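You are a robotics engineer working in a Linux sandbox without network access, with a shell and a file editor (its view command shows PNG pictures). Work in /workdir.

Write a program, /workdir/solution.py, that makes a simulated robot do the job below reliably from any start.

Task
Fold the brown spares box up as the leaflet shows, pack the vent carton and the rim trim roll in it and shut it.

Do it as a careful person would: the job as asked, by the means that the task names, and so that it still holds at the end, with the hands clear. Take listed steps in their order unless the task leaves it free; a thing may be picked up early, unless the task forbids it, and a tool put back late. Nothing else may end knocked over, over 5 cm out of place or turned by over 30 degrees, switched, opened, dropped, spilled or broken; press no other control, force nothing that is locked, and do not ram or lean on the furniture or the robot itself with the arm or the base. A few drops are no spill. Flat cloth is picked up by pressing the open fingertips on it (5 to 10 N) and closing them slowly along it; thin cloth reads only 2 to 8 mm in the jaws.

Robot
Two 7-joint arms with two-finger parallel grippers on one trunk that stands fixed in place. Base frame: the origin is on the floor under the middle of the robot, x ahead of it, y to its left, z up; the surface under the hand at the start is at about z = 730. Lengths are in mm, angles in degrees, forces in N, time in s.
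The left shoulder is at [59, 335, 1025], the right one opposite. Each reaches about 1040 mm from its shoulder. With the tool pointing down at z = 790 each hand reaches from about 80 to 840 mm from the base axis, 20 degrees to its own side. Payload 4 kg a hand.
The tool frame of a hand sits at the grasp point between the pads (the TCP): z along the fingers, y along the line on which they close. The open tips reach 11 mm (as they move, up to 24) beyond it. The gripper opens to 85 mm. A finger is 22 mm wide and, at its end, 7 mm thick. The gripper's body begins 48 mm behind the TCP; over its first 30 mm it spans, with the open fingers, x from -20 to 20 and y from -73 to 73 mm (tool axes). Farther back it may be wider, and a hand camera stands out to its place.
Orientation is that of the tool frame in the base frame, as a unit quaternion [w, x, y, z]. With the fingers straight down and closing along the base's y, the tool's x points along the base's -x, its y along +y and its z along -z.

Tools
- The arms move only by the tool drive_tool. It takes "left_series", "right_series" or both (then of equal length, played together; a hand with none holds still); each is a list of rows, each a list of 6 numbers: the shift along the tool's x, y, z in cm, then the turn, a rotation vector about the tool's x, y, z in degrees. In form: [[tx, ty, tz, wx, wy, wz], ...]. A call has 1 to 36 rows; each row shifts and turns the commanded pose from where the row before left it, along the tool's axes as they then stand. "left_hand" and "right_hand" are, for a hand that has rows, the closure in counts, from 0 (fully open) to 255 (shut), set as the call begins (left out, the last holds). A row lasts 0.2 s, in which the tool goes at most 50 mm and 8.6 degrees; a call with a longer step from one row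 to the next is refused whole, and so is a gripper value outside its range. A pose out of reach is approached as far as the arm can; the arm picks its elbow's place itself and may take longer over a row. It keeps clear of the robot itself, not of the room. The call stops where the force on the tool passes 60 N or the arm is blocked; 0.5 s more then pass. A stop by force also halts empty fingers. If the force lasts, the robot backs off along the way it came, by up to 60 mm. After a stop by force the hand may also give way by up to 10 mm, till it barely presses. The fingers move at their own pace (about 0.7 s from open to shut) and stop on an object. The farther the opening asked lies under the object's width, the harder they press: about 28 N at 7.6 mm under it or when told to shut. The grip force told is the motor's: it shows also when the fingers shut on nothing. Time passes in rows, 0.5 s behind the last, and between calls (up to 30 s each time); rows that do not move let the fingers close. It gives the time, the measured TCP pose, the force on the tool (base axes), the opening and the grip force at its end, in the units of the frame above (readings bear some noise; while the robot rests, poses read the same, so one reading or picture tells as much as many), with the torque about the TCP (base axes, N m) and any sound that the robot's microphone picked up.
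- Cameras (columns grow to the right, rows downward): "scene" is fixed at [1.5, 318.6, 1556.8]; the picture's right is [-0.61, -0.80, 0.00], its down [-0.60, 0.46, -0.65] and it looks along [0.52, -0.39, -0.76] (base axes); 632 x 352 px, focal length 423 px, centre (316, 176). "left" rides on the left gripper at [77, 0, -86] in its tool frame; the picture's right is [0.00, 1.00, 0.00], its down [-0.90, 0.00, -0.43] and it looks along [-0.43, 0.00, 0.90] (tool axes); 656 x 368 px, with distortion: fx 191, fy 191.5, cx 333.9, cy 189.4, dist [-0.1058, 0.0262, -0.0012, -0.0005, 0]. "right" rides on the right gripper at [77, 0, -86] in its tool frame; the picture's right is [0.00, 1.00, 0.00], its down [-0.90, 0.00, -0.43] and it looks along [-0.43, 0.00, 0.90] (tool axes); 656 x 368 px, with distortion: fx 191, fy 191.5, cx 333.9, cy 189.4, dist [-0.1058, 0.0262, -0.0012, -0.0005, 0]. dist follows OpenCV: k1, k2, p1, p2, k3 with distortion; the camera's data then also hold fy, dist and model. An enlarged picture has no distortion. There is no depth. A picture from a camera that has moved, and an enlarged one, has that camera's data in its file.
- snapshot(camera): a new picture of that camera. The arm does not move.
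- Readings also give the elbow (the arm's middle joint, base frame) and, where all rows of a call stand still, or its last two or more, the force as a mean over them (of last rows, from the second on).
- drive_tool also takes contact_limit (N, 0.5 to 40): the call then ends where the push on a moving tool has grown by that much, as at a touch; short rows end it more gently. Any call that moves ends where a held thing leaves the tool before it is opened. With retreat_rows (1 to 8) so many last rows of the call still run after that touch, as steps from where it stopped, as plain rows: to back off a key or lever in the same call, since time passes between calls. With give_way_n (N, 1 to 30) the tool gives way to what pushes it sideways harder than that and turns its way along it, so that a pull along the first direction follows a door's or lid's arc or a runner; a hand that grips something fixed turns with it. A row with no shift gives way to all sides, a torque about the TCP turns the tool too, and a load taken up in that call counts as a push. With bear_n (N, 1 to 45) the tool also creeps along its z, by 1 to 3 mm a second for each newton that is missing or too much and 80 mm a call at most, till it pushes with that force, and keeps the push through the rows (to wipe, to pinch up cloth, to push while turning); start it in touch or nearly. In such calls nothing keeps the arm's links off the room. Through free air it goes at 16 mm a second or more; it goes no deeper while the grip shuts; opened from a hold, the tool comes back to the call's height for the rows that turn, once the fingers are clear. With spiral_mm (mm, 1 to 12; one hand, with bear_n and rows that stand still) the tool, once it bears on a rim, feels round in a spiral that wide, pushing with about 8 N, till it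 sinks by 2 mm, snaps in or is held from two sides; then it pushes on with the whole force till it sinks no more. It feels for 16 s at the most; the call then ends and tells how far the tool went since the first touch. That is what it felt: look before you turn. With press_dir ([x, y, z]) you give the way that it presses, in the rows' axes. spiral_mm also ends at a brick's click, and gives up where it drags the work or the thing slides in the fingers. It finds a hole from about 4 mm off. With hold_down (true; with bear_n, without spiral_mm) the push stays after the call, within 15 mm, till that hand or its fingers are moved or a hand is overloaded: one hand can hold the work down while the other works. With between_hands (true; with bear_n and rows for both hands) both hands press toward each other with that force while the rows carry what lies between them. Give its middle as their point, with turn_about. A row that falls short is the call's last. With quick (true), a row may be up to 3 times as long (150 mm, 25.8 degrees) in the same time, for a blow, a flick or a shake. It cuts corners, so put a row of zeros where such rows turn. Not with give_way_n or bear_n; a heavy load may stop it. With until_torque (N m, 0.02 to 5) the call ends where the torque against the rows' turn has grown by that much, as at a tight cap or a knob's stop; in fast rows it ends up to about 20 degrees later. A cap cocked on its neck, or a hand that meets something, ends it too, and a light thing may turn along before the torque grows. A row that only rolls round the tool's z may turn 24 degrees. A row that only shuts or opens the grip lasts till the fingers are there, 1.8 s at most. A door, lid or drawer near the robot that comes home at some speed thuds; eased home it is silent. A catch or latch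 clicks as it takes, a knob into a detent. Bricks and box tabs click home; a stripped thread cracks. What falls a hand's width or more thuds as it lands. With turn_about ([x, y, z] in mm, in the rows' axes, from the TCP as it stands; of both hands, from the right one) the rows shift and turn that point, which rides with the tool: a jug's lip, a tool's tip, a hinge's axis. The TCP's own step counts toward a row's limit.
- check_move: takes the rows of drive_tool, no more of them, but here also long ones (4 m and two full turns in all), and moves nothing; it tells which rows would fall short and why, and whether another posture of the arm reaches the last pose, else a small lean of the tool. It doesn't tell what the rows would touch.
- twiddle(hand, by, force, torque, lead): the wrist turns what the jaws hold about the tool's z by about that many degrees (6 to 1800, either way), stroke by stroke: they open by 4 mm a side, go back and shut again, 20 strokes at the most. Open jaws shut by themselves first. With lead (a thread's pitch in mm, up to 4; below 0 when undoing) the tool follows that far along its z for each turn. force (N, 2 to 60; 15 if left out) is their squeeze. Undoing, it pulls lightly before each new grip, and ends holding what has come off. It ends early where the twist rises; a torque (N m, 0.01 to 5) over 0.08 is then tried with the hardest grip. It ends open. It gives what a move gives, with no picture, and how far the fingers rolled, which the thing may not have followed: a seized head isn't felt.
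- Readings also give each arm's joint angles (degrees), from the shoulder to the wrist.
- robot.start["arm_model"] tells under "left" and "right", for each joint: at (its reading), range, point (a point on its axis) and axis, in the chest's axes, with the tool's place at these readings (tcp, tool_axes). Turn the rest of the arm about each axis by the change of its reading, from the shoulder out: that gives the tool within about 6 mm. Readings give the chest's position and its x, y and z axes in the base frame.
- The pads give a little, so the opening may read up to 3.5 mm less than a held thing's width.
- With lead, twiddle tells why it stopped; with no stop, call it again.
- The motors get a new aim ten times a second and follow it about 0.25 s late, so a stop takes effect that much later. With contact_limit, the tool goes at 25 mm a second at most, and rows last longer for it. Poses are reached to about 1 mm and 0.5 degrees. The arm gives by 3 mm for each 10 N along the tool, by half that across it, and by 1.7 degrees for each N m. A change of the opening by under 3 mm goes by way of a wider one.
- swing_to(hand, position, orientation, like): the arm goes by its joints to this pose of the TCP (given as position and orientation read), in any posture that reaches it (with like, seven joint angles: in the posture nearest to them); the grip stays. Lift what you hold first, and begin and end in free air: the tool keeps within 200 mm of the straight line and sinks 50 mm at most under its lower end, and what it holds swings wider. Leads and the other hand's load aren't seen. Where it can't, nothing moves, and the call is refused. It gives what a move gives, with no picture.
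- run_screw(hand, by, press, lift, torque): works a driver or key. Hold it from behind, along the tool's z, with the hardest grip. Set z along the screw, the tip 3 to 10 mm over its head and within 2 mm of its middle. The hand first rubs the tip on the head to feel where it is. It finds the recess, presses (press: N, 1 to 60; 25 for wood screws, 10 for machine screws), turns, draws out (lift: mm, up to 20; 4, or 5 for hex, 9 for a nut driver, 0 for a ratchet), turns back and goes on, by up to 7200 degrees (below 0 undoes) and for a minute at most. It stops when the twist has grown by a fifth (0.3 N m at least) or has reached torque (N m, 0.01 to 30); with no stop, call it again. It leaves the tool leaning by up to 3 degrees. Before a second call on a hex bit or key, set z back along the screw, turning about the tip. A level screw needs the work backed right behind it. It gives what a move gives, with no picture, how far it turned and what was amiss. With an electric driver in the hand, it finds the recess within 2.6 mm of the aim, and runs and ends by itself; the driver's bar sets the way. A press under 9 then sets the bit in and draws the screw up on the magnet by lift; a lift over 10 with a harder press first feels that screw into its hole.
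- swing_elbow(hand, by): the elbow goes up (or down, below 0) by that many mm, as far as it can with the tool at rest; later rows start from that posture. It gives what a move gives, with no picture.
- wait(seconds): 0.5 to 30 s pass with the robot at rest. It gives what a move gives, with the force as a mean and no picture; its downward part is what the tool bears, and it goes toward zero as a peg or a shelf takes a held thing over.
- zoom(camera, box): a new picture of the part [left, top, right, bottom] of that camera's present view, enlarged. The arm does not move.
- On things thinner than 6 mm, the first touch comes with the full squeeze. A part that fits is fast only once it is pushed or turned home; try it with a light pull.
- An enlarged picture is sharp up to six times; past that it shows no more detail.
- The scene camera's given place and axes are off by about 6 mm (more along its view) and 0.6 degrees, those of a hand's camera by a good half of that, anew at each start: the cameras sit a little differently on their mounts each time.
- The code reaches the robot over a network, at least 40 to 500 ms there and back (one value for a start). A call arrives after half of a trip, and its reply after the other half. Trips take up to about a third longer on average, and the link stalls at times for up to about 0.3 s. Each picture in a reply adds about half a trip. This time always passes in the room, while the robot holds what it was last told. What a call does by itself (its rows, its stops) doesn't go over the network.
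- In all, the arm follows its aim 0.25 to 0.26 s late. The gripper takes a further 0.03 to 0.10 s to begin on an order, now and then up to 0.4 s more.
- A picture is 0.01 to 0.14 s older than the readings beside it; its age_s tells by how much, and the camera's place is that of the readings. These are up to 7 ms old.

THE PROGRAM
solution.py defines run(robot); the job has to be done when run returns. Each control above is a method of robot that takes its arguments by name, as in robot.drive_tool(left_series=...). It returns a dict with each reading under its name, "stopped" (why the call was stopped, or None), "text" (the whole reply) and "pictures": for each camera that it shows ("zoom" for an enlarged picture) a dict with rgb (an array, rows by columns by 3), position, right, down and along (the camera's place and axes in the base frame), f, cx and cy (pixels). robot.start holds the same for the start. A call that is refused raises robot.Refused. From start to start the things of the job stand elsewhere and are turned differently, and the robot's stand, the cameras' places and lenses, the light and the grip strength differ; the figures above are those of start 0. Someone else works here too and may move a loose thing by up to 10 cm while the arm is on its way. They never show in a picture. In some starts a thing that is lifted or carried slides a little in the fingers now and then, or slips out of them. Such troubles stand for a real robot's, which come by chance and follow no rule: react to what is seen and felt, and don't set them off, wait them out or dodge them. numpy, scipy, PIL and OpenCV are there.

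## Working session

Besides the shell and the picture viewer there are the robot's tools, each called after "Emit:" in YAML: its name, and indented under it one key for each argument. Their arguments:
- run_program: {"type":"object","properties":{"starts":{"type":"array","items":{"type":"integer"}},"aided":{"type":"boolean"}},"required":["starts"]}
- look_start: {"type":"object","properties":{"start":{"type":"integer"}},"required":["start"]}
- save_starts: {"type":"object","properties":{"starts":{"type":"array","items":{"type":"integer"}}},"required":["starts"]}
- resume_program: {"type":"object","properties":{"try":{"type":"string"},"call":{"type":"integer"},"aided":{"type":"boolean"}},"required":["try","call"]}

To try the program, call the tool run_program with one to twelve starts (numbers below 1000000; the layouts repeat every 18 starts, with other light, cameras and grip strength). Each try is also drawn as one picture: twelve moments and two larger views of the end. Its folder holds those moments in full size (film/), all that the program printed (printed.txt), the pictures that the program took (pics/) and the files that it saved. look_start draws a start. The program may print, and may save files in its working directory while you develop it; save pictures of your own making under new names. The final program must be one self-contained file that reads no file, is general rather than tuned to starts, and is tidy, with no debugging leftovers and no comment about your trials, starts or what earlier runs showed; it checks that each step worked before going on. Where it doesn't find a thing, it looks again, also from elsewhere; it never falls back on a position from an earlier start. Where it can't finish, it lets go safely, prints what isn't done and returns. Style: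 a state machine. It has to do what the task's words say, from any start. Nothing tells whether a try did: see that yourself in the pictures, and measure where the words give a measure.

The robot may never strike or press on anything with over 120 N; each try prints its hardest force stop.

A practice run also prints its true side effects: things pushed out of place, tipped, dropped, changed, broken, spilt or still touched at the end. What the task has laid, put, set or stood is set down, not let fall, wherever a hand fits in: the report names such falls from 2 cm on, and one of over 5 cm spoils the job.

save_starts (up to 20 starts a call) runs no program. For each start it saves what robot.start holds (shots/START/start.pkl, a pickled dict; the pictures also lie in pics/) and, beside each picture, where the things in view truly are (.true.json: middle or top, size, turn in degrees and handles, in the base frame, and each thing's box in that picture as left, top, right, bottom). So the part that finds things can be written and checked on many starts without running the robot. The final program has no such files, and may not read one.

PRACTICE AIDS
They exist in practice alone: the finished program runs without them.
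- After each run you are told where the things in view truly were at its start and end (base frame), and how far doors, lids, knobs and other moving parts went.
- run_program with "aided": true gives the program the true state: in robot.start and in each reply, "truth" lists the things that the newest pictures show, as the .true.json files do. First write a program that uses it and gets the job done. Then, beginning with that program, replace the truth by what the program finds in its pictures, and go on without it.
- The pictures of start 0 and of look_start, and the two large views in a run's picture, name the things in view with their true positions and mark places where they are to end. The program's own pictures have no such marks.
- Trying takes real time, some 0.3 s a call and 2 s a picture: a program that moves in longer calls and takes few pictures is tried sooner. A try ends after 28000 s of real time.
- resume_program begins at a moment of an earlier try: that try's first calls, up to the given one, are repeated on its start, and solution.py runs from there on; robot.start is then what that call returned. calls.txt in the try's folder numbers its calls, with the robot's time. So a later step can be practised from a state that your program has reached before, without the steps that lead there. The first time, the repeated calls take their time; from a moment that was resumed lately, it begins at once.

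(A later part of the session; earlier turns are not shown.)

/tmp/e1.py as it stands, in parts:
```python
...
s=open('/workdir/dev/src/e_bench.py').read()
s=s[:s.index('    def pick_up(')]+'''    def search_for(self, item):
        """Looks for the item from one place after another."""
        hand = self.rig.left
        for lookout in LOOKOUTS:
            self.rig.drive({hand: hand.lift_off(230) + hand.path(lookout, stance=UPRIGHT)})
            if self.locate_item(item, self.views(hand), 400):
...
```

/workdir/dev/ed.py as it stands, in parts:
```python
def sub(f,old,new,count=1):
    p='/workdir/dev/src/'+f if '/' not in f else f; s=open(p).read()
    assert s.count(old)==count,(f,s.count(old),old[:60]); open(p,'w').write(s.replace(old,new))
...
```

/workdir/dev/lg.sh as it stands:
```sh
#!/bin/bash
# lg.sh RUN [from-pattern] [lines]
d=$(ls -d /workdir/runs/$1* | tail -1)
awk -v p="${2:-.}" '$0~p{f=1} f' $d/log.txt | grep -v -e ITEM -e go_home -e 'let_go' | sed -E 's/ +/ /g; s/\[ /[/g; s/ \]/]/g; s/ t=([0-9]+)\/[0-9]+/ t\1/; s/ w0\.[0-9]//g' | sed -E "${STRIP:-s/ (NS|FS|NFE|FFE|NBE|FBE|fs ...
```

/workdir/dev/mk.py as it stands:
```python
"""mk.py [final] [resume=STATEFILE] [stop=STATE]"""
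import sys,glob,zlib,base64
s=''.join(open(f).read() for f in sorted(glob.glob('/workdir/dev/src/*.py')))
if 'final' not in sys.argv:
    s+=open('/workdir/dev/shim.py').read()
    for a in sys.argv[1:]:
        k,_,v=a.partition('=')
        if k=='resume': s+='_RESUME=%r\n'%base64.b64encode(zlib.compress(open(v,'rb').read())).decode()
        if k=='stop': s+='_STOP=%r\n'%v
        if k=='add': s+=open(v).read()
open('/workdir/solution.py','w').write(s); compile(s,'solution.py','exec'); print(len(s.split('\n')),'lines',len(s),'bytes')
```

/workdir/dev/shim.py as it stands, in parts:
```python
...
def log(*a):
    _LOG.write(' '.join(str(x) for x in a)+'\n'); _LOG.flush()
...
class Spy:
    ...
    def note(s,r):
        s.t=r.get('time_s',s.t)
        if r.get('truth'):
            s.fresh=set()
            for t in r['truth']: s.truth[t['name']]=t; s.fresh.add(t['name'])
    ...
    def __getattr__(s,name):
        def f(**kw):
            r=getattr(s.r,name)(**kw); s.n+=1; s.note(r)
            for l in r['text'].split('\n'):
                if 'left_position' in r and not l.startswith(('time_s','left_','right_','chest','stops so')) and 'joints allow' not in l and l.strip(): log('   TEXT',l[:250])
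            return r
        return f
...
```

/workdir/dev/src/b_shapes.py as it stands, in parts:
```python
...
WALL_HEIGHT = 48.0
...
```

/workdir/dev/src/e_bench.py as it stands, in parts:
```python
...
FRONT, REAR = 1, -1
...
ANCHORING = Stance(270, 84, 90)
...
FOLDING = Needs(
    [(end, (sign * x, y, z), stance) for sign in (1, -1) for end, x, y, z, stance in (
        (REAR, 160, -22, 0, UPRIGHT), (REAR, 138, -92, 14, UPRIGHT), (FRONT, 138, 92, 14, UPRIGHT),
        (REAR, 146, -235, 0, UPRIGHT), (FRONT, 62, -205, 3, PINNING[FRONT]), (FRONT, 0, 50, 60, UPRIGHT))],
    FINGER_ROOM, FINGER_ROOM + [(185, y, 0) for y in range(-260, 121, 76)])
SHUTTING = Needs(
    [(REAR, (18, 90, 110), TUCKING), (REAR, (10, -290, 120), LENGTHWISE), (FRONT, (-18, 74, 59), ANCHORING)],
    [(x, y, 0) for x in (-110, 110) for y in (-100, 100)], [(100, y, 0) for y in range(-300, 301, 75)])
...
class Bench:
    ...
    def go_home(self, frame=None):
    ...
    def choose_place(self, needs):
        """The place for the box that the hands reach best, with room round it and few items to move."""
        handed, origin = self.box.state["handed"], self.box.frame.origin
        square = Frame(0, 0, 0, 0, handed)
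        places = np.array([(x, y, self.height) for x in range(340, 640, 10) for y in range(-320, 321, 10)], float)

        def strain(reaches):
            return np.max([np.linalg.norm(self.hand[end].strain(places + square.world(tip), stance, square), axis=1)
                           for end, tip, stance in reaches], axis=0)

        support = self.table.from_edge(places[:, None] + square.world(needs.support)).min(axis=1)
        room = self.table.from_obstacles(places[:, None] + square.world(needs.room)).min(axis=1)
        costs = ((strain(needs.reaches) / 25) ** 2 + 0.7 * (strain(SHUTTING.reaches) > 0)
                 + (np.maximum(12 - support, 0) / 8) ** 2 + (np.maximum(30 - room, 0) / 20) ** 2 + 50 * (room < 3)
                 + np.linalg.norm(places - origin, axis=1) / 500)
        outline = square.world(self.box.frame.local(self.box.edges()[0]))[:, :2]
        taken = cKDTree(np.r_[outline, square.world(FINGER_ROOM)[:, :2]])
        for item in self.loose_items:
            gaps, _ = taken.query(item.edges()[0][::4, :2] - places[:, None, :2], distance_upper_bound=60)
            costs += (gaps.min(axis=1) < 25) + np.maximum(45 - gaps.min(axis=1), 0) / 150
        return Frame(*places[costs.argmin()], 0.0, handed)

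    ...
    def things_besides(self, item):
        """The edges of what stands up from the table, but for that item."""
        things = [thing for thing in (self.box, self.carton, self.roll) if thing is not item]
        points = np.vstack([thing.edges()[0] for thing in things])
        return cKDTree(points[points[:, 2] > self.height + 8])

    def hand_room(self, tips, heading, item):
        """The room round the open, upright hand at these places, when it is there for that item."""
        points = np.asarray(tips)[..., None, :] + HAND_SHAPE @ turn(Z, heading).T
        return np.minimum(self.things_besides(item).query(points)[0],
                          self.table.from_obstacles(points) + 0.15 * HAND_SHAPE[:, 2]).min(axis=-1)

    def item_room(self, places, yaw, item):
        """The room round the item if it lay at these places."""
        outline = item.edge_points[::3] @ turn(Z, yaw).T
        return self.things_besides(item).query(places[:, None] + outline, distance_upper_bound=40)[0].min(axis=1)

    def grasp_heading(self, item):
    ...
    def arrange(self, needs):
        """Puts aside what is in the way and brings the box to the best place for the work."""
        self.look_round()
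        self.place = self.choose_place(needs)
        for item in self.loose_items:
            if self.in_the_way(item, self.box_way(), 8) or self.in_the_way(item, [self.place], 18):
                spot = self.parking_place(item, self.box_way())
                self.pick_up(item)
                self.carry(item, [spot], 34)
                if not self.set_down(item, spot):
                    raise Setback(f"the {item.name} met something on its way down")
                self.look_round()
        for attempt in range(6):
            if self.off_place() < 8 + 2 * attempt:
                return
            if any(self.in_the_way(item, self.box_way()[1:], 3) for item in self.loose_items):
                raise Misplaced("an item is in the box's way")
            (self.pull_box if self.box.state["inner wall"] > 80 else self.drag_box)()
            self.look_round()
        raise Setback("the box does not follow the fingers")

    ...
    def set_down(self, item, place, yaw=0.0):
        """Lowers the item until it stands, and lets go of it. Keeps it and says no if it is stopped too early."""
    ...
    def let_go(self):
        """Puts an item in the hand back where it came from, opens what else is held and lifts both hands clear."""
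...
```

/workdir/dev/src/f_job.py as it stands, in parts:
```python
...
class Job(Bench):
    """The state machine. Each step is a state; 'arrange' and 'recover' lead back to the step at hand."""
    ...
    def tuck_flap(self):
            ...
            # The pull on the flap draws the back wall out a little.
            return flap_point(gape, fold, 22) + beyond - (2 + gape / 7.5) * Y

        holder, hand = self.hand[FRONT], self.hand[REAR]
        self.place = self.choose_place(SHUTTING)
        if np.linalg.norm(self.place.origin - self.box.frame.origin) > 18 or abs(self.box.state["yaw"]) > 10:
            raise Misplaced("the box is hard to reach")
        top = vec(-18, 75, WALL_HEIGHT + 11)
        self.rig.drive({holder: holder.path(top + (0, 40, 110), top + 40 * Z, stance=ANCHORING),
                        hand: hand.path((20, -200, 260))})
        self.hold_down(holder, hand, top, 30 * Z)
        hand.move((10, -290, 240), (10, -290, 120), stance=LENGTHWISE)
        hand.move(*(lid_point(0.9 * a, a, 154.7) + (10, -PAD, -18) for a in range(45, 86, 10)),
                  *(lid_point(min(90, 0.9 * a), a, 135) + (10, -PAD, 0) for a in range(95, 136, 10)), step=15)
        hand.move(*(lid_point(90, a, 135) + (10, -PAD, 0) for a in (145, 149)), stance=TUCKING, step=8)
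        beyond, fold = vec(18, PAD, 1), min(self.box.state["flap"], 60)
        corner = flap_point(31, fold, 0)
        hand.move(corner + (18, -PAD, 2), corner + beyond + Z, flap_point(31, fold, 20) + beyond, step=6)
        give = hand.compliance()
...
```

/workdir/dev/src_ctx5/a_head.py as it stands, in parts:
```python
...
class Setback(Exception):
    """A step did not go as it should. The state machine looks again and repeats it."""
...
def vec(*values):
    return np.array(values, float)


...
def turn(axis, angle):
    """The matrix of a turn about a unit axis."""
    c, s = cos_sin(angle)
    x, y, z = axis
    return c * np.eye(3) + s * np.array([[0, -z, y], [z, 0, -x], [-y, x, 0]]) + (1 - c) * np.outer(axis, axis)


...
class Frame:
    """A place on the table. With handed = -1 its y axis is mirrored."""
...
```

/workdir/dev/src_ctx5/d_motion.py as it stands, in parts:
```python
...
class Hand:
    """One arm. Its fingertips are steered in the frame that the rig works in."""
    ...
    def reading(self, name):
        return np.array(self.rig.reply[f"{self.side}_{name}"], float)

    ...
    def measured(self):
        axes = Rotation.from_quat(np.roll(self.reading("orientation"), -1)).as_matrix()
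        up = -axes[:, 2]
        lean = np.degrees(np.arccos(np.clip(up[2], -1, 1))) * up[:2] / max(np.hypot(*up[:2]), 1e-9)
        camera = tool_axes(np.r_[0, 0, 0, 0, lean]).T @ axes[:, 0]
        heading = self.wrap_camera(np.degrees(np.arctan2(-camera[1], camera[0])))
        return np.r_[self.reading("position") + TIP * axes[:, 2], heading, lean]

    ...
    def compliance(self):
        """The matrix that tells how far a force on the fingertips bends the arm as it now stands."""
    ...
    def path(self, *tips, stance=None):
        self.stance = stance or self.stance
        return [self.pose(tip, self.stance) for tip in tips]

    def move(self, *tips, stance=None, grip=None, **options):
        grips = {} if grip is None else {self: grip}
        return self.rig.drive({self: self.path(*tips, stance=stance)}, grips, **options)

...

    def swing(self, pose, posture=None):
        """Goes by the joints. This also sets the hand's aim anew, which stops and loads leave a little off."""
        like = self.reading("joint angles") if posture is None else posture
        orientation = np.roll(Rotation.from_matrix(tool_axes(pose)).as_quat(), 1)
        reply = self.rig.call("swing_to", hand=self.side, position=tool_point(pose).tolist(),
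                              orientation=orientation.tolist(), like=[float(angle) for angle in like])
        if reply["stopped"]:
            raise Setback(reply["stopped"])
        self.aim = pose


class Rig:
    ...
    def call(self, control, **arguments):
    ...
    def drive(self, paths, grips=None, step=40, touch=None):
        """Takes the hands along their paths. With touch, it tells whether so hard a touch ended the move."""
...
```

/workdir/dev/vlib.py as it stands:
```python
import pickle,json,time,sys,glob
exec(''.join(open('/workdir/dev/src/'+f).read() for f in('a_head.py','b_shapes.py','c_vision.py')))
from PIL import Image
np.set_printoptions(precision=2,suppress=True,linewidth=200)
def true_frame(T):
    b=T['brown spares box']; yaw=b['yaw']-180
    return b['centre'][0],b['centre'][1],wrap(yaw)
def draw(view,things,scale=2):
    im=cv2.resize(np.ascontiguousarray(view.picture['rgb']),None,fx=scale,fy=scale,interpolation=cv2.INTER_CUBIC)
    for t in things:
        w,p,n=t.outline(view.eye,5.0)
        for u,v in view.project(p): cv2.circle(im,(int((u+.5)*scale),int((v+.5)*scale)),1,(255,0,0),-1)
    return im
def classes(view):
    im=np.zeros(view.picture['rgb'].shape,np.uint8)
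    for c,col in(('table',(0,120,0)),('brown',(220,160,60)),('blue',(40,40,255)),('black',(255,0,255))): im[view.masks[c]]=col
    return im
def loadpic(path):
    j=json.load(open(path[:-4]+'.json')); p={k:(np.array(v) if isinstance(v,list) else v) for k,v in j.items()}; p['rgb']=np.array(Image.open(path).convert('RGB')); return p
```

```bash
cd /workdir; grep -l leant runs/*/log.txt runs/*/printed.txt 2>/dev/null; grep -h -B1 -A0 'shut the lid' runs/05[23]*/log.txt | grep '^==' | sed -E 's/.*(box \[[^|]*).*/\1/' ; cat > dev/x5.py <<'E'

def _exp(self):
    rig=self.rig
    def rep(tag,h): log(tag,h.side,'tip',h.measured(),'elbow',h.reading('elbow'),'J',h.reading('joint angles'))
    for (x,y,handed) in ((430,-110,-1),(390,60,-1),(450,-190,1),(390,83,1)):
        self.place=rig.frame=Frame(x,y,730,0,handed); self.hand=dict(zip((FRONT,REAR),rig.hands[::handed]))
        holder=self.hand[FRONT]; self.go_home(); rep(f'home {x} {y}',holder)
        top = vec(-18, 75, WALL_HEIGHT + 11)
        try:
            holder.move(top+(0,40,170),stance=ANCHORING); rep('turned',holder)
            r=rig.call('swing_elbow',hand=holder.side,by=150); log(r['text'][-200:]); rep('up',holder)
            holder.move(top+40*Z); rep('hover',holder)
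            r=rig.call('swing_elbow',hand=holder.side,by=150); rep('up',holder)
            holder.move(top-15*Z,step=7); rep('down',holder)
            log(holder.compliance().round(2).tolist())
            holder.move(top+(0,60,20),top+(0,100,140)); rep('off',holder)
            self.go_home(); rep('home',holder)
            holder.swing(holder.aim,Hand.POSTURE); rep('home2',holder)
        except Setback as e: log(e); self.let_go()
    raise SystemExit
Job.feel_table=_exp
E
python3 dev/mk.py add=dev/x5.py
```

```text
runs/012_start4/log.txt
runs/053_start27/log.txt
runs/054_start27/log.txt
box [469.0, -158.0, 731.0] -178.0 0 
box [428.0, -190.0, 731.0] -178.0 0 
box [428.0, -190.0, 731.0] -178.0 0 
box [428.0, -190.0, 731.0] -178.0 0 
box [428.0, -190.0, 731.0] -178.0 0 
box [428.0, -190.0, 731.0] -178.0 0 
box [428.0, -190.0, 731.0] -178.0 0 
box [385.0, 64.0, 731.0] -179.0 0 
box [367.0, 63.0, 731.0] -178.0 0 
box [432.0, -134.0, 731.0] 2.0 0 
box [431.0, -110.0, 731.0] 0.0 0 
box [554.0, -139.0, 731.0] -32.0 0 
box [435.0, -205.0, 731.0] 170.0 0 
box [437.0, -139.0, 731.0] -1.0 0 
box [429.0, -111.0, 731.0] 0.0 0 
box [429.0, -111.0, 731.0] 0.0 0 
box [429.0, -111.0, 731.0] 0.0 0 
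box [452.0, -190.0, 731.0] -178.0 0 
box [451.0, -190.0, 731.0] -180.0 0 
box [441.0, -186.0, 731.0] -178.0 0 
box [389.0, 83.0, 731.0] -179.0 0 
box [422.0, -215.0, 731.0] -166.0 0 
box [554.0, -139.0, 731.0] -32.0 0 
1715 lines 86182 bytes
```

Emit:
run_program:
  starts: [27]
  aided: true

```text
start 27: the program ran to its end; ended at 108 s after 57 calls; force stops 0; side effects: none; picture: runs/055_start27/film.png
truly, at the start (base frame, mm): brown spares box middle [417.0, -218.0, 731.0], turned 0.0 degrees; vent carton middle [295.0, 208.0, 744.0], turned -58.0 degrees; brown spares box inside top [417.0, -216.0, 733.0], turned 0.0 degrees; rim trim roll middle [468.0, 262.0, 740.0], turned 7.0 degrees; brown spares box right side middle [536.0, -217.0, 731.0], turned to 0.0 degrees (shut 90.0, open 0.0); brown spares box lid flap middle [415.0, 80.0, 731.0], turned to 0.0 degrees (shut 90.0, open 0.0); brown spares box right back ear middle [535.0, -114.0, 731.0], turned to 0.0 degrees (shut 90.0, open 0.0); brown spares box right front ear middle [536.0, -324.0, 731.0], turned to -0.0 degrees (shut 90.0, open 0.0); brown spares box back wall middle [416.0, -114.0, 731.0], turned to -0.0 degrees (shut 90.0, open 0.0); brown spares box front wall middle [417.0, -322.0, 731.0], turned to -0.0 degrees (shut 90.0, open 0.0); brown spares box right lid wing middle [525.0, -11.0, 731.0], turned to 0.0 degrees (shut 90.0, open 0.0); brown spares box wall top middle [418.0, -348.0, 731.0], turned to -0.0 degrees (shut 90.0, open 0.0); brown spares box lid middle [416.0, -15.0, 731.0], turned to 0.0 degrees (shut 90.0, open 0.0); brown spares box inner wall middle [418.0, -374.0, 731.0], turned to 0.0 degrees (shut 90.0, open 0.0); brown spares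 box left side middle [298.0, -219.0, 731.0], turned to 0.0 degrees (shut 90.0, open 0.0); spares box leaflet middle [750.0, -55.0, 863.0], turned -96.0 degrees
truly, at the end (base frame, mm): brown spares box middle [417.0, -218.0, 732.0], turned 0.0 degrees; vent carton middle [295.0, 208.0, 744.0], turned -58.0 degrees; brown spares box inside top [417.0, -216.0, 733.0], turned 0.0 degrees; rim trim roll middle [468.0, 262.0, 740.0], turned 7.0 degrees; brown spares box back wall middle [416.0, -114.0, 732.0], turned to -0.0 degrees (shut 90.0, open 0.0); brown spares box lid middle [416.0, -15.0, 731.0], turned to 0.0 degrees (shut 90.0, open 0.0); brown spares box left back ear middle [297.0, -115.0, 732.0], turned to 0.0 degrees (shut 90.0, open 0.0); brown spares box left lid wing middle [306.0, -12.0, 732.0], turned to 0.0 degrees (shut 90.0, open 0.0); brown spares box right back ear middle [535.0, -114.0, 732.0], turned to 0.0 degrees (shut 90.0, open 0.0); brown spares box lid flap middle [415.0, 80.0, 732.0], turned to 0.0 degrees (shut 90.0, open 0.0); brown spares box right lid wing middle [525.0, -11.0, 732.0], turned to 0.0 degrees (shut 90.0, open 0.0); brown spares box left side middle [298.0, -219.0, 732.0], turned to 0.0 degrees (shut 90.0, open 0.0); brown spares box right side middle [536.0, -217.0, 732.0], turned to 0.0 degrees (shut 90.0, open 0.0); brown spares box front wall middle [417.0, -322.0, 732.0], turned to 0.0 degrees (shut 90.0, open 0.0); brown spares box wall top middle [417.0, -348.0, 731.0], turned to 0.0 degrees (shut 90.0, open 0.0); brown spares box left front ear middle [298.0, -325.0, 732.0], turned to 0.0 degrees (shut 90.0, open 0.0)
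truly, parts that move: brown spares box right side turns from 90 (shut) to 0 (open) degrees: 0 at the start, 0 to 0 on the way, 0 at the end; brown spares box lid flap turns from 90 (shut) to 0 (open) degrees: 0 at the start, 0 to 0 on the way, 0 at the end; brown spares box right back ear turns from 90 (shut) to 0 (open) degrees: 0 at the start, 0 to 0 on the way, 0 at the end; brown spares box right front ear turns from 90 (shut) to 0 (open) degrees: -0 at the start, -0 to -0 on the way, 0 at the end; brown spares box back wall turns from 90 (shut) to 0 (open) degrees: -0 at the start, -0 to -0 on the way, -0 at the end; brown spares box front wall turns from 90 (shut) to 0 (open) degrees: -0 at the start, -0 to -0 on the way, 0 at the end; brown spares box right lid wing turns from 90 (shut) to 0 (open) degrees: 0 at the start, 0 to 0 on the way, 0 at the end; brown spares box wall top turns from 90 (shut) to 0 (open) degrees: -0 at the start, -0 to -0 on the way, 0 at the end
```

```bash
cd /workdir; sed -E 's/ +/ /g' runs/055_start27/log.txt | grep -v -e '^ \[' -e ITEM | cut -c1-200
```

```text
== [0] t=0/0 find the things | box [417.0, -218.0, 731.0] 0.0 0 | est (0.0,0.0,730.0) 0.0 
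 PLACE [ 440. -140. 730.] -1
== [5] t=5/14 feel the table | box [417.0, -218.0, 731.0] 0.0 0 | est (415.5,-218.6,730.0) 0.2 
home 430 -110 right tip [ 450.1 -239.8 960.1 180. -0.1 -0.1] elbow [ 219.6 -424.1 1400.9] J [-28. 26.8 -59.1 98.2 24.4 69. 142.8]
turned right tip [ 412. -224.6 958.8 90. -0. -83.9] elbow [ 205.9 -690.9 1187.5] J [-67.1 67.9 -54.8 110.9 -29. 61.3 131.9]
 TEXT right hand out of reach, approached as far as the arm can: row 1
ght_elbow: [322.7, -523.1, 1293.0]
right hand out of reach, approached as far as the arm can: row 1
chest position: [-0.1, -0.1, 1024.8]
chest axes: [[1.0, 0.0, 0.0], [0.0, 1.0, 0.0], [0.0, 0.0, 1.0]]
up right tip [ 412. -224.7 958.2 90. -0.1 -83.9] elbow [ 322.7 -523.1 1293. ] J [-35.5 50.5 -3.7 112.2 -55.8 91.2 163.9]
hover right tip [ 410.8 -184.1 826.3 90.1 0.2 -84.3] elbow [ 369.3 -577.2 1163.4] J [-37.9 70.7 -13.2 109.8 -55.2 73.9 172.9]
 TEXT right hand out of reach, approached as far as the arm can: row 1
up right tip [ 411.2 -184.4 825.9 89.9 -0.2 -83.9] elbow [ 370.1 -575.7 1164.6] J [-37.8 70.5 -13.1 109.9 -55.3 73.8 172.9]
down right tip [ 411.8 -185.5 774.5 89.9 -0.1 -84. ] elbow [ 341.9 -632.2 1092.5] J [-46.4 81.1 -24.4 104.9 -44.9 63. 166.5]
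[[0.54, 0.13, -0.02], [0.14, 0.57, -0.11], [-0.01, -0.1, 0.55]]
off right tip [ 410.4 -285.7 929.1 89.9 -0.2 -83.7] elbow [ 250.8 -643.7 1237. ] J [-57.6 60.4 -27.8 104.1 -38.9 80.9 149.8]
home right tip [ 450.6 -240.3 960.2 179.8 -0. -0.1] elbow [ 198.4 -373.6 1420.3] J [-15.9 20.4 -38.6 98.4 13.7 65.9 153.2]
home2 right tip [ 449.6 -240.7 960.4 180.2 0.2 -0.1] elbow [ 239.5 -455.4 1387.4] J [-32.3 31.9 -69.3 97.8 31. 72.6 136.3]
home 390 60 right tip [410. -70.6 959.9 180.1 -0. 0.1] elbow [ 289.4 -347.8 1378.4] J [ -2.3 33.9 -62.9 91.5 31.2 74.1 114.6]
turned right tip [371.9 -55. 959.2 90.1 0.3 -84.3] elbow [ 288.4 -686.3 1043.9] J [-56.1 88.3 -77.8 129.6 -8.5 16.8 107.2]
_joint angles: [-47.8, 66.9, -55.0, 129.8, -63.1, 37.4, 161.8]
right_elbow: [313.1, -618.7, 1193.3]
chest position: [-0.1, -0.1, 1024.8]
chest axes: [[1.0, 0.0, 0.0], [0.0, 1.0, 0.0], [0.0, 0.0, 1.0]]
up right tip [372.2 -55.2 958.9 90. 0.3 -84.1] elbow [ 313.1 -618.7 1193.3] J [-47.8 66.9 -55. 129.8 -63.1 37.4 161.8]
hover right tip [372.7 -15.2 830.1 90. 0.2 -84.4] elbow [ 337.4 -641.5 971.3] J [-47. 98.2 -58. 123.5 -41.2 16.6 158.5]
 TEXT right hand out of reach, approached as far as the arm can: row 1
up right tip [372.6 -15.1 830.2 90. 0.3 -84.1] elbow [ 357.8 -626.9 1009.1] J [-43.6 92.8 -52.6 123.7 -58. 22.7 174. ]
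down right tip [370.9 -15. 774.9 90.1 0.3 -84.3] elbow [ 339.6 -632.4 939. ] J [-46.2 102.8 -51.9 118.6 -40.2 20. 163.8]
[[0.62, 0.16, -0.12], [0.17, 0.46, -0.09], [-0.11, -0.08, 0.64]]
 TEXT the right upper arm leant on something, up to 24 N
 TEXT stopped in row 3 (right hand): the arm was blocked (upper arm on something outside); the commanded pose is now the measured one
stopped in row 3 (right hand): the arm was blocked (upper arm on something outside); the commanded pose is now the measured one
 TEXT the right upper arm leant on something, up to 5 N
home 450 -190 left tip [470.4 -60.1 959.8 179.9 -0. -0. ] elbow [ 336. 224.9 1321.9] J [ 22.2 45.8 -48.5 62.5 32.7 84.3 115.9]
turned left tip [432.2 -75.9 959.1 270.1 -0.1 84.2] elbow [ 409.6 567.4 1021.4] J [-32.9 91.3 -81.9 118. -4.3 4.6 99.7]
: [-23.3, 19.6, -25.6, 96.8, 9.2, 65.7, 175.1]
right_elbow: [185.4, -389.2, 1423.1]
chest position: [-0.1, -0.1, 1024.8]
chest axes: [[1.0, 0.0, 0.0], [0.0, 1.0, 0.0], [0.0, 0.0, 1.0]]
stops so far: 1
up left tip [431.8 -75.8 958.7 270. -0. 84.2] elbow [ 409.8 512.9 1170.2] J [-26.3 69.9 -58.6 118.4 -84.8 30.8 171.8]
hover left tip [ 432.7 -115.3 830. 270. -0. 84.2] elbow [424.7 524.1 930. ] J [-26.8 103.7 -69.7 110.4 -58.4 7.9 169.1]
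 TEXT left hand out of reach, approached as far as the arm can: row 1
up left tip [ 432.3 -115.1 830.3 270. 0.1 84.1] elbow [421. 523.5 937. ] J [-26.6 102.9 -69.1 110.5 -62.1 8.5 172.2]
down left tip [ 432.7 -114.4 774.3 270.1 -0.1 84. ] elbow [412. 519.8 892.5] J [-27.2 109.6 -66.4 105.8 -43.4 10.4 160.2]
[[0.79, 0.21, -0.06], [0.22, 0.47, -0.05], [-0.06, -0.05, 0.71]]
off left tip [431.2 -14.6 930.4 270. -0. 83.9] elbow [ 371.6 608.3 1066.3] J [-40.4 84.9 -69.7 119.1 -45.3 17.8 143.3]
home left tip [470.4 -59.8 959.7 179.9 -0. -0.1] elbow [ 298.7 198.5 1345.9] J [ 30.5 40.7 -27.3 63.1 17.7 80.1 125.1]
home2 left tip [470.2 -60.2 960. 180. -0. -0. ] elbow [ 360.7 233.8 1305.4] J [ 19.4 49.1 -58.3 62.4 40.1 87.2 111.6]
home 390 83 left tip [410.3 213.1 959.8 180.2 -0. -0. ] elbow [ 228.2 450.8 1389.4] J [-32.6 30.2 -75.2 103.2 30.9 71.2 128.5]
turned left tip [371.7 198.2 958.9 270. -0.1 83.9] elbow [ 158.1 733.9 1107.4] J [-75. 79.5 -70.2 120. -12. 47.7 114.7]
4, 22.8, -32.8, 93.9, 13.2, 67.2, 132.6]
right_elbow: [217.9, -302.9, 1414.0]
chest position: [-0.1, 0.0, 1024.8]
chest axes: [[1.0, 0.0, 0.0], [0.0, 1.0, -0.0001], [0.0, 0.0001, 1.0]]
stops so far: 1
up left tip [371.7 198.1 958.6 270. -0.1 83.9] elbow [ 237.2 636. 1257.5] J [-59.3 57.1 -38. 120.5 -43.9 65.8 152.3]
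hover left tip [372.1 157.5 827.4 269.9 0.1 84.2] elbow [ 279. 680.1 1091.4] J [-57.2 81.6 -39.6 117.6 -35.8 47.3 157.6]
 TEXT left hand out of reach, approached as far as the arm can: row 1
up left tip [371.9 157.6 827.7 270. -0.1 83.9] elbow [ 343. 617.4 1148.6] J [-44.7 73.2 -22.4 118.2 -52.4 60.9 174.7]
down left tip [371.6 158. 773.8 270. -0.1 84.1] elbow [ 310.3 666.2 1062.1] J [-52.3 85.3 -31. 113. -40.3 50.9 167.1]
[[0.53, 0.14, -0.07], [0.15, 0.53, -0.12], [-0.06, -0.11, 0.56]]
off left tip [372.5 257.4 928.7 270.1 -0.3 83.8] elbow [ 204.3 671.8 1221.3] J [-65.9 63. -38.5 113.2 -33.3 69.7 147. ]
home left tip [409.9 213.1 960.2 180.2 0. -0.1] elbow [ 182.1 387.3 1421.9] J [-21.6 19.4 -52.2 103.5 16.8 65.4 143.6]
home2 left tip [410.2 213.1 960. 180.2 -0. -0. ] elbow [ 198.9 413.8 1414.2] J [-27.4 23.1 -62.3 103.4 22.3 67.1 137.8]
```

```bash
cd /workdir; cat dev/t7.py; cat dev/src/c_vision.py | sed -n '/^class TableMap/,$p'; cat runs/054_start27/pics/399_scene.json | head -c 900
```

```text
exec(open('/workdir/dev/vlib.py').read())
exec(''.join(open('/workdir/dev/src/'+f).read() for f in('d_motion.py','e_bench.py','f_job.py')))
class R: pass
ims=[]
for i in (map(int,sys.argv[1:]) if sys.argv[1:] else range(18)):
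    s=pickle.load(open(f'/workdir/shots/{i}/start.pkl','rb')); r=R(); r.start=s; j=Job(r); t0=time.time()
    j.mounts['scene']=np.zeros(7); V=[View(s['pictures'][c],m) for c,m in zip(('left','right','scene'),j.mounts.values())]
    j.views=lambda *a:V; j.rig.drive=lambda *a,**k:None
    for h in j.rig.hands: h.swing=lambda *a:None
    T={}
    for cam in('scene','left','right'): T.update({t['name']:t for t in json.load(open(f'/workdir/shots/{i}/pics/000_{cam}.true.json'))['things']})
    try: j.survey(0)
    except Setback as e: print(i,e); continue
    sq=Frame(0,0,0,0,j.place.handed)
    st=lambda L:max(np.linalg.norm(j.hand[e].strain(j.place.world(t),s_,sq)) for e,t,s_ in L)
    msg=f"{i} t={time.time()-t0:.1f} err {j.box.frame.origin[:2]-T['brown spares box']['centre'][:2]} {j.carton.frame.origin[:2]-T['vent carton']['centre'][:2]} {j.roll.frame.origin[:2]-T['rim trim roll']['centre'][:2]} place {j.place.origin[:2]} strain {st(FOLDING.reaches):.0f} {st(SHUTTING.reaches):.0f} room {j.table.from_obstacles(j.place.world(FOLDING.room)).min():.0f} edge {j.table.from_edge(j.place.world(FINGER_ROOM)).min():.0f}"
    im=np.zeros(j.table.SIZE+(3,),np.uint8); im[j.table.top]=(0,110,0); im[j.table.clear==0]=(200,200,200)
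    def dots(P,col):
        c=np.round((P[:,:2]-j.table.CORNER)/4).astype(int).clip(0,np.array(j.table.SIZE)-1); im[c[:,0],c[:,1]]=col
    dots(j.box.edges()[0],(120,90,30)); dots(j.place.world(j.box.frame.local(j.box.edges()[0])),(255,200,80))
    way=j.box_way(); msg+=f" sweep {min(j.table.from_obstacles(f.world(j.box.frame.local(j.box.edges()[0]))).min() for f in way):.0f}/{j.table.from_obstacles(j.box.edges()[0]).min():.0f}"
    for it,col in((j.carton,(80,80,255)),(j.roll,(255,0,255))):
        dots(it.edges()[0],col)
        if j.in_the_way(it,way,8) or j.in_the_way(it,[j.place],20):
            try: p=j.parking_place(it,way); it.state.update(x=p[0],y=p[1],yaw=0); dots(it.edges()[0],(255,255,255)); msg+=f' park {it.colour} {p[:2]}'
            except Setback as e: msg+=f' {e}'
    print(msg); im=np.ascontiguousarray(im[::-1,::-1]); cv2.putText(im,str(i),(5,20),0,.7,(255,255,255),2); ims.append(im)
ims+=[0*im]*(20-len(ims))
Image.fromarray(np.vstack([np.hstack(ims[r*5:r*5+5]) for r in range(4)])).save('/workdir/m1.png')
class TableMap:
    """The table seen from above: where its top is, and what other things stand on it."""

    CELL = 4.0
    CORNER = vec(100, -700)
    SIZE = (220, 350)

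    def __init__(self, views, height):
        cells = np.moveaxis(np.indices(self.SIZE), 0, -1) * self.CELL + self.CORNER
        points = np.dstack([cells, np.full(self.SIZE, height)])
        bare = np.any([view.sample(view.masks["table"], view.project(points)) for view in views], axis=0)
        labels, _ = ndimage.label(ndimage.binary_opening(bare, iterations=2))
        areas = np.bincount(labels.ravel())
        self.bare = (labels > 0) & (areas[labels] > 1500)
        if not self.bare.any():
            raise Setback("the table is not in sight")
        self.top = self.fill(np.argwhere(self.bare))
        self.inside = ndimage.distance_transform_edt(np.pad(self.top, 1))[1:-1, 1:-1] * self.CELL
        self.inside -= ndimage.distance_transform_edt(~self.top) * self.CELL
        self.clear = None

    def fill(self, cells):
        hull = cv2.convexHull(np.round(cells[:, ::-1]).astype(np.int32))
        return cv2.fillConvexPoly(np.zeros(self.SIZE, np.uint8), hull, 1) > 0

    def mark_obstacles(self, things):
        """Whatever hides the table, besides these things, is to be kept clear of."""
        blocked = self.top & ~self.bare
        for thing in things:
            for corners, rotation, shift in zip(thing.corners, *thing.placements()):
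                footprint = self.fill(((corners @ rotation.T + shift)[:, :2] - self.CORNER) / self.CELL)
                blocked &= ndimage.distance_transform_edt(~footprint) * self.CELL > 12 + corners[:, 2].max()
        blocked = ndimage.binary_opening(blocked, iterations=4)
        self.clear = ndimage.distance_transform_edt(~blocked) * self.CELL if blocked.any() else self.inside * 0 + 500

    def read(self, image, points):
        cells = (np.asarray(points)[..., :2] - self.CORNER) / self.CELL
        return ndimage.map_coordinates(image, np.moveaxis(cells, -1, 0), order=1, mode="nearest")

    def from_edge(self, points):
        return self.read(self.inside, points)

    def from_obstacles(self, points):
        return self.read(self.clear, points)


{"position": [-44.0, 411.7, 1532.9], "right": [-0.6999, -0.7142, 0.0], "down": [-0.5492, 0.5383, -0.6392], "along": [0.4565, -0.4474, -0.769], "f": 389.4, "cx": 316.0, "cy": 176.0, "age_s": 0.032}
```

```bash
cd /workdir; python3 dev/t7.py | sed -E 's/ +/ /g; s/err .*place/place/' | cut -c1-170
```

```text
0 t=6.2 place [ 470. -160.] strain 1 0 room 77 edge 26 sweep 14/14
1 t=4.2 place [ 490. -100.] strain 0 0 room 65 edge 42 sweep 75/75
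2 t=4.6 place [ 440. -200.] strain 28 0 room 11 edge 92 sweep 56/143 park black [530. 50.]
3 t=4.3 place [400. 50.] strain 27 0 room 19 edge 52 sweep 66/66 park blue [330. 300.]
4 t=4.5 place [460. -10.] strain 4 0 room 31 edge 68 sweep 82/82
5 t=4.8 place [380. 70.] strain 30 0 room 11 edge 12 sweep 35/35 park blue [610. 160.] park black [600. 160.]
6 t=5.8 place [ 450. -140.] strain 1 34 room 33 edge 25 sweep 52/52 park blue [660. 150.] park black [660. 140.]
7 t=4.9 place [480. -90.] strain 0 0 room 35 edge 32 sweep 23/23
8 t=4.3 place [ 430. -190.] strain 30 0 room 14 edge 78 sweep 43/43
9 t=4.8 place [ 440. -130.] strain 0 21 room 18 edge 96 sweep 39/39
10 t=5.8 place [ 470. -160.] strain 4 0 room 77 edge 30 sweep 17/17
11 t=5.8 place [ 510. -120.] strain 0 0 room 85 edge 14 sweep 40/40
12 t=5.0 place [540. -90.] strain 0 0 room 31 edge 88 sweep 67/67
13 t=5.3 place [ 450. -190.] strain 16 0 room 25 edge 98 sweep 9/14
14 t=5.1 place [450. -20.] strain 15 0 room 17 edge 98 sweep 16/16
15 t=4.9 place [ 460. -170.] strain 6 0 room 59 edge 68 sweep 98/114
16 t=4.9 place [490. -90.] strain 0 0 room 30 edge 42 sweep 50/50
17 t=6.3 place [ 450. -150.] strain 8 43 room 133 edge 10 sweep 16/16 park blue [390. 220.] park black [750. 190.]
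```

View /workdir/m1.png

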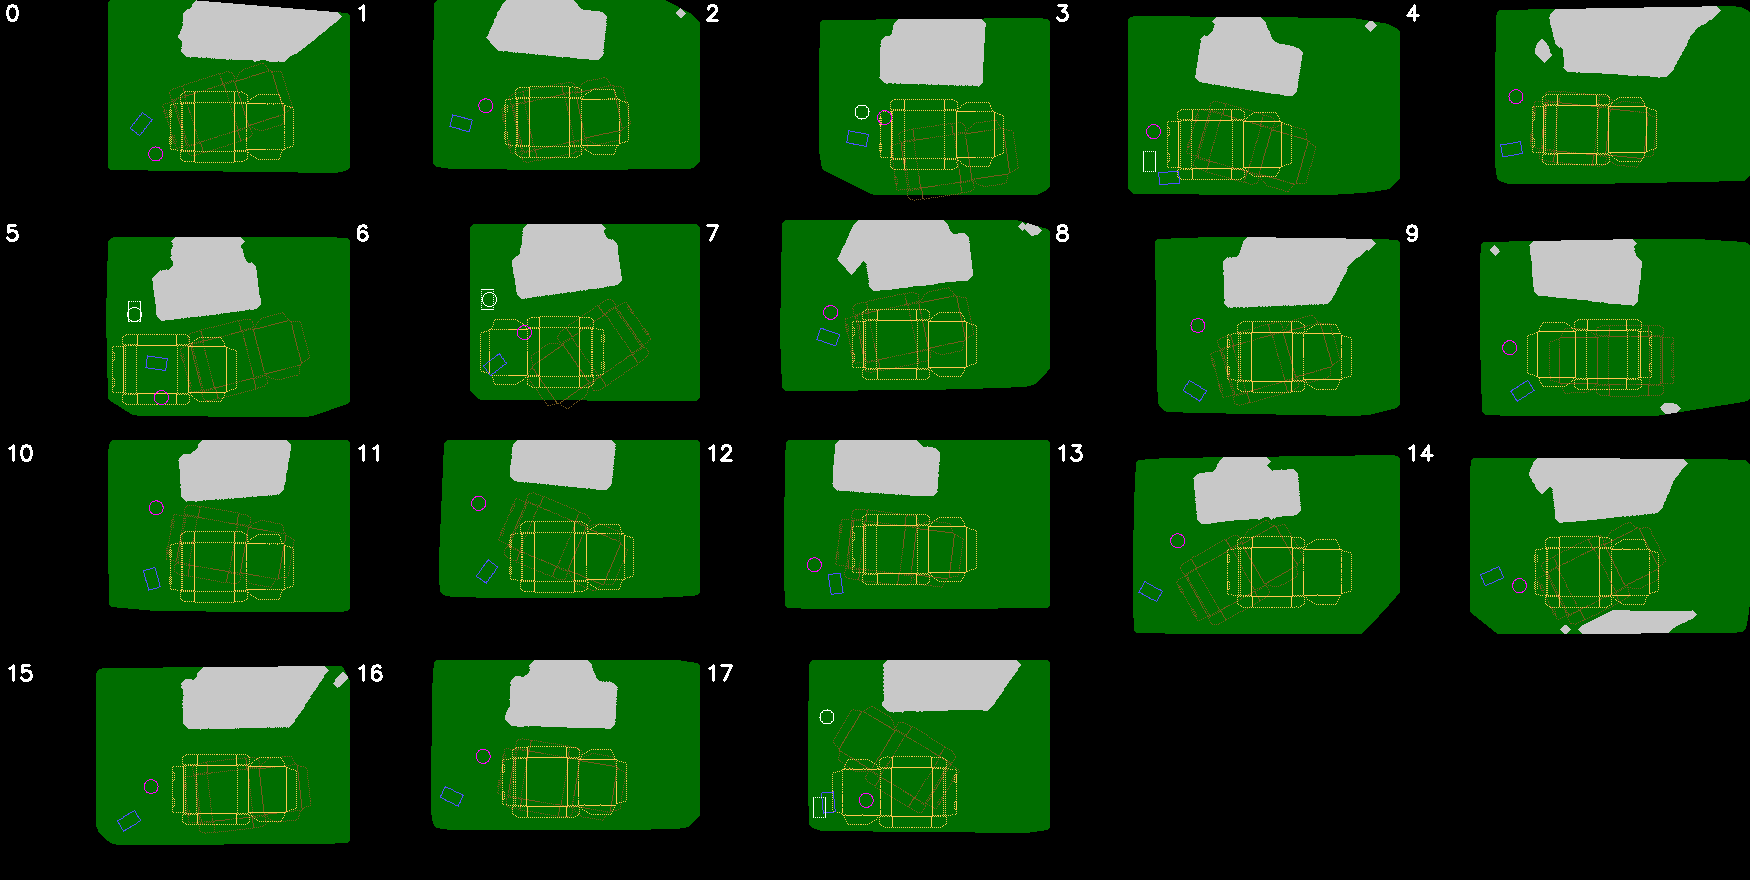

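```bash
cd /workdir
python3 - <<'E'
exec(open('/workdir/dev/ed.py').read())
sub('d_motion.py','''    def swing(self, pose, posture=None):''','''    def raise_elbow(self):
        stopped = self.rig.call("swing_elbow", hand=self.side, by=150)["stopped"]
        if stopped:
            raise Setback(stopped)

    def swing(self, pose, posture=None):''')
sub('f_job.py','''        self.rig.drive({holder: holder.path(top + (0, 40, 110), top + 40 * Z, stance=ANCHORING),
                        hand: hand.path((20, -200, 260))})
''','''        # The elbow sinks outward as the hand turns level, so it is raised again on the way.
        for share in (0.5, 1.0):
            stance = ANCHORING._replace(lean=share * ANCHORING.lean)
            self.rig.drive({holder: holder.path(top + (0, 40, 170), stance=stance), hand: hand.path((20, -200, 260))})
            holder.raise_elbow()
        holder.move(top + 40 * Z)
''')
sub('e_bench.py','''                 + np.linalg.norm(places - origin, axis=1) / 500)
''','''                 + np.linalg.norm(places - origin, axis=1) / (200 if self.place else 500))
        if needs is SHUTTING and handed < 0:
            # Held level, the right hand keeps its elbow above the next bench only if it works well to the right.
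            costs += np.maximum(places[:, 1] + 110, 0) / 10
''')
sub('e_bench.py','''        return cKDTree(points[points[:, 2] > self.height + 8])
''','''        return points[points[:, 2] > self.height + 8]
''')
sub('e_bench.py','''        return np.minimum(self.things_besides(item).query(points)[0],''','''        return np.minimum(cKDTree(self.things_besides(item)).query(points)[0],''')
sub('e_bench.py','''        outline = item.edge_points[::3] @ turn(Z, yaw).T
        return self.things_besides(item).query(places[:, None] + outline, distance_upper_bound=40)[0].min(axis=1)
''','''        outline = item.edge_points[item.edge_points[:, 2] == 0] @ turn(Z, yaw).T
        taken = cKDTree(self.things_besides(item)[:, :2])
        return taken.query((places[:, None] + outline)[..., :2], distance_upper_bound=40)[0].min(axis=1)
''')
sub('e_bench.py','''                if not self.set_down(item, spot):
                    raise''','''                if not self.set_down(item, spot):
                    self.table.block(spot)
                    raise''')
sub('c_vision.py','''    def read(self, image, points):''','''    def block(self, spot):
        """Notes an obstacle that was felt rather than seen."""
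        cells = np.moveaxis(np.indices(self.SIZE), 0, -1) * self.CELL + self.CORNER
        self.clear = np.minimum(self.clear, np.linalg.norm(cells - spot[:2], axis=-1))

    def read(self, image, points):''')
sub('../shim.py','''            r=getattr(s.r,name)(**kw); s.n+=1; s.note(r)
''','''            r=getattr(s.r,name)(**kw); s.n+=1; s.note(r)
            e=r.get('right_elbow')
            if e is not None and e[2]<1160 and e[1]<-560: log('   ELBOW',s.n,np.array(e))
''')
E
cat dev/ed.py; python3 dev/t7.py 2 3 5 6 17| sed -E 's/ +/ /g; s/err .*place/place/' | cut -c1-170; cat dev/t12.py
```

```text
def sub(f,old,new,count=1):
    p='/workdir/dev/src/'+f if '/' not in f else f; s=open(p).read()
    assert s.count(old)==count,(f,s.count(old),old[:60]); open(p,'w').write(s.replace(old,new))
def between(f,a,b,new):
    p='/workdir/dev/src/'+f if '/' not in f else f; s=open(p).read(); i=s.index(a); j=s.index(b,i); open(p,'w').write(s[:i]+new+s[j:])
2 t=5.4 place [ 440. -200.] strain 28 0 room 11 edge 92 sweep 56/143 park black [530. 50.]
3 t=4.7 place [400. 50.] strain 27 0 room 19 edge 52 sweep 66/66 park blue [330. 300.]
5 t=4.9 place [380. 70.] strain 30 0 room 11 edge 12 sweep 35/35 park blue [610. 160.] park black [690. 170.]
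6 t=5.8 place [ 450. -140.] strain 1 34 room 33 edge 25 sweep 52/52 park blue [660. 150.] park black [630. 50.]
17 t=5.7 place [ 450. -150.] strain 8 43 room 133 edge 10 sweep 16/16 park blue [390. 220.] park black [750. 190.]
exec(open('/workdir/dev/vlib.py').read())
exec(''.join(open('/workdir/dev/src/'+f).read() for f in('d_motion.py','e_bench.py','f_job.py')))
import os
from multiprocessing import Pool
class R: pass
def one(i):
    s=pickle.load(open(f'/workdir/shots/{i}/start.pkl','rb')); r=R(); r.start=s; j=Job(r)
    j.mounts['scene']=np.zeros(7); V=[View(s['pictures'][c],m) for c,m in zip(('left','right','scene'),j.mounts.values())]
    j.views=lambda *a:V; j.rig.drive=lambda *a,**k:None
    for h in j.rig.hands: h.swing=lambda *a:None
    j.survey(0); rng=np.random.default_rng(i); out=[]; t=j.table
    for k in range(12):
        while True:
            if k==0: break
            j.box.state.update(x=rng.uniform(330,560),y=rng.uniform(-310,-10),yaw=rng.uniform(-36,36),handed=1 if rng.random()<.75 else -1)
            E=j.box.edges()[0]
            if t.from_obstacles(E).min()<10 or t.from_edge(E).min()<-30: continue
            ok=True; tree=cKDTree(E[:,:2])
            for it in(j.carton,j.roll):
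                for _ in range(50):
                    it.state.update(x=rng.uniform(260,620),y=rng.uniform(-50,300),yaw=rng.uniform(0,180)); P=it.edges()[0]; l=j.box.frame.local(it.frame.origin)
                    if t.from_edge(P).min()>10 and t.from_obstacles(P).min()>40 and 25<tree.query(P[:,:2])[0].min()<170 and not(abs(l[0])<140 and -320<l[1]<180): break
                else: ok=False
            if ok and np.linalg.norm(j.carton.frame.origin-j.roll.frame.origin)>100: break
        j.hand=dict(zip((FRONT,REAR),j.rig.hands[::j.box.state['handed']])); t0=time.time()
        try: j.place,parks=plan(j)
        except Setback as e: out.append((i,k,'FAIL',str(e),j.box.state['handed'])); continue
        sq=Frame(0,0,0,0,j.place.handed); st=max(np.linalg.norm(j.hand[e].strain(j.place.world(t_),s_,sq)) for e,t_,s_ in FOLDING.reaches)
        sweep=min(t.from_obstacles(f.world(j.box.frame.local(j.box.edges()[0]))).min() for f in j.box_way())
        ps=max([np.linalg.norm(j.rig.left.strain(p,UPRIGHT,Frame(0,0,0))) for p in parks]+[0])
        out.append((i,k,'ok',round(st),round(sweep),len(parks),round(ps),j.place.handed,round(t.from_obstacles(j.place.world(FOLDING.room)).min()),round(time.time()-t0,1)))
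    return out
def plan(j):
    if hasattr(j,'plan'):
        spots=j.plan(FOLDING); return j.place,list(spots.values())
    j.place=j.choose_place(FOLDING); parks=[]
    for it in(j.carton,j.roll):
        if j.in_the_way(it,j.box_way(),8) or j.in_the_way(it,[j.place],18):
            p=j.parking_place(it,j.box_way()); it.state.update(x=p[0],y=p[1],yaw=0); parks.append(p)
    return j.place,parks
O=sum(Pool(os.cpu_count()).map(one,range(18)),[]); K=[o for o in O if o[2]=='ok']
print('fails',[o[:2]+o[4:] for o in O if o[2]!='ok'],'of',len(O))
A=np.array([o[3:] for o in K],float)
for n,c in zip('strain sweep parks parkstrain handed room time'.split(),A.T): print(n,np.percentile(c,[0,3,10,50,90,97,100]))
print('real',[o[:1]+o[3:7] for o in K if o[1]==0])
print('sweep<5',[o for o in K if o[4]<5])Traceback (most recent call last):
  File "<stdin>", line 43, in <module>
  File "<string>", line 2, in sub
FileNotFoundError: [Errno 2] No such file or directory: '../shim.py'
```

```bash
cd /workdir; python3 - <<'E'
exec(open('/workdir/dev/ed.py').read())
sub('/workdir/dev/shim.py','''            r=getattr(s.r,name)(**kw); s.n+=1; s.note(r)
''','''            r=getattr(s.r,name)(**kw); s.n+=1; s.note(r)
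            e=r.get('right_elbow')
            if e is not None and e[2]<1160 and e[1]<-560: log('   ELBOW',s.n,np.array(e))
''')
sub('/workdir/dev/t12.py','    j.place=j.choose_place(FOLDING); parks=[]','    j.place=None; j.place=j.choose_place(FOLDING); parks=[]')
E
nproc; time python3 dev/t12.py
```

```text
2
fails [] of 216
strain [ 0.   0.   0.   7.  27.5 30.  44. ]
sweep [  6.   12.   17.   51.  100.  133.3 156. ]
parks [0. 0. 0. 0. 2. 2. 2.]
parkstrain [0. 0. 0. 0. 0. 0. 0.]
handed [-1. -1. -1.  1.  1.  1.  1.]
room [  6.   11.   11.5  33.   95.  113.  133. ]
time [0.  0.1 0.1 0.1 0.4 0.4 0.5]
real [(0, 1, 14, 0, 0), (1, 0, 75, 0, 0), (2, 28, 56, 1, 0), (3, 27, 66, 1, 0), (4, 4, 82, 0, 0), (5, 30, 35, 2, 0), (6, 1, 52, 2, 0), (7, 0, 23, 0, 0), (8, 30, 43, 0, 0), (9, 0, 39, 0, 0), (10, 4, 17, 0, 0), (11, 0, 40, 0, 0), (12, 0, 67, 0, 0), (13, 16, 9, 0, 0), (14, 15, 16, 0, 0), (15, 6, 98, 0, 0), (16, 0, 50, 0, 0), (17, 8, 16, 2, 0)]
sweep<5 []
real	1m6.519s
user	2m1.243s
sys	0m8.167s
```

```bash
cd /workdir; W=200 dev/lg.sh 053_start26 '== .* fold the front ears' 30
```

```text
== [122] t220 fold the front ears | box [426.0, -192.0, 732.0] -179.0 0 | est (426.6,-192.0,729.8) 1.0
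 [127] t224 LOOK q=0.86 est (426.7,-191.9,729.8) 1.0 | box [426.0, -192.0, 732.0] -179.0 0 
 [128] t226 pin r [2.7 -38.4 72.8] e[2.7 3.6 -0.2] F[0.6 -0.7 0.7] l [19.6 188. 207.] e[-0.4 0. -3.] F[-0.2 -1.1 -0.7]
 [129] t230 hold_down r [-1.2 -41.9 10.6] e[-1.2 0.1 -1.4] F[1.1 -0.2 -0.1]
 [130] t231 hold_down r [-1.4 -41.9 3.6] e[2. 0.7 12.1] F[-1.1 -2.9 30.2]
 [131] t231 LOOK q=0.89 est (426.6,-192.4,729.8) 1.0 | box [426.0, -192.0, 731.0] -179.0 0 
 [132] t233 fold_ears l [136.5 85.3 88.3] e[1.2 -0.3 -1.7] F[-0.7 -0.5 0.2]
 [133] t237 fold_ears l [134.7 86.1 12.9] e[-0.5 0.5 -1.1] F[-0.2 -0.8 0.8]
 [134] t240 fold_ears l [81.8 58.3 13.4] e[4.8 13.2 -0.6] F[1.5 22.1 5.8]
 [135] t244 fold_ears l [74.7 110.3 87.4] e[1.2 -0. -2.6] F[-0.2 0.5 -0.5]
 [136] t246 inspect l [20.7 186.2 210.5] e[0.6 -2.2 0.5] F[0.6 -0. -0.7]
 [137] t246 LOOK q=0.90 est (435.9,-207.5,729.8) -10.4 | box [436.0, -207.0, 731.0] 170.0 0
 [138] t249 fold_ears l [136.6 86.9 88.9] e[1.4 1.3 -1.4] F[0.8 1.3 -0.2]
 [139] t253 fold_ears l [136.3 86. 13.3] e[1. 0.4 -0.8] F[0.4 -0.1 0.4]
 [140] t257 fold_ears l [77.1 45.1 13.6] e[0.2 0. -0.4] F[-0.1 0.4 -0.9]
 [141] t260 fold_ears l [71.3 107.5 87.9] e[-2.2 -2.8 -2.1] F[0.5 1. 0.4]
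 [142] t262 inspect l [21.1 187.3 209.7] e[1. -1.1 -0.3] F[0.1 -0.2 0.5]
 [143] t262 LOOK q=0.92 est (436.1,-205.9,729.8) -10.4 | box [436.0, -206.0, 731.0] 170.0 0
 [144] t265 fold_ears l [-132.7 82.5 88.3] e[2.6 -3.1 -1.7] F[-0.4 0.4 0.5]
 [145] t268 fold_ears l [-134. 84.8 12.8] e[1.3 -0.7 -1.2] F[-0.3 -0.1 -0.1]
 [146] t272 fold_ears l [-76.6 42.9 11.] e[0.4 -2.2 -3.] F[0.8 -0.3 0.1]
 [147] t275 fold_ears l [-75.4 110.6 88.5] e[-1.9 0.3 -1.5] F[0.1 0.8 -0.4]
 [148] t277 inspect l [20.5 186. 210.4] e[0.4 -2.4 0.4] F[0.6 -0.4 0.2]
 [149] t277 LOOK q=0.94 est (436.0,-205.1,729.8) -10.5 | box [436.0, -205.0, 731.0] 170.0 0
 [150] t279 unpin r [-1.9 -30.6 90.5] e[1.3 1.7 0.5] F[0.3 0.1 -0.8]
== [150] t279 roll the front wall | box [435.0, -205.0, 731.0] 170.0 0 | est (436.0,-205.1,729.8) -10.5
 [155] t283 LOOK q=0.93 est (435.7,-205.0,729.8) -10.4 | box [435.0, -205.0, 731.0] 170.0 0 
!! SETBACK [155] t283 Misplaced the things are not where the work needs them
== [155] t283 arrange | box [435.0, -205.0, 731.0] 170.0 0 | est (435.7,-205.0,729.8) -10.4
 [164] t289 LOOK q=0.93 est (435.6,-205.0,729.8) -10.4 | box [435.0, -205.0, 731.0] 170.0 0 
```

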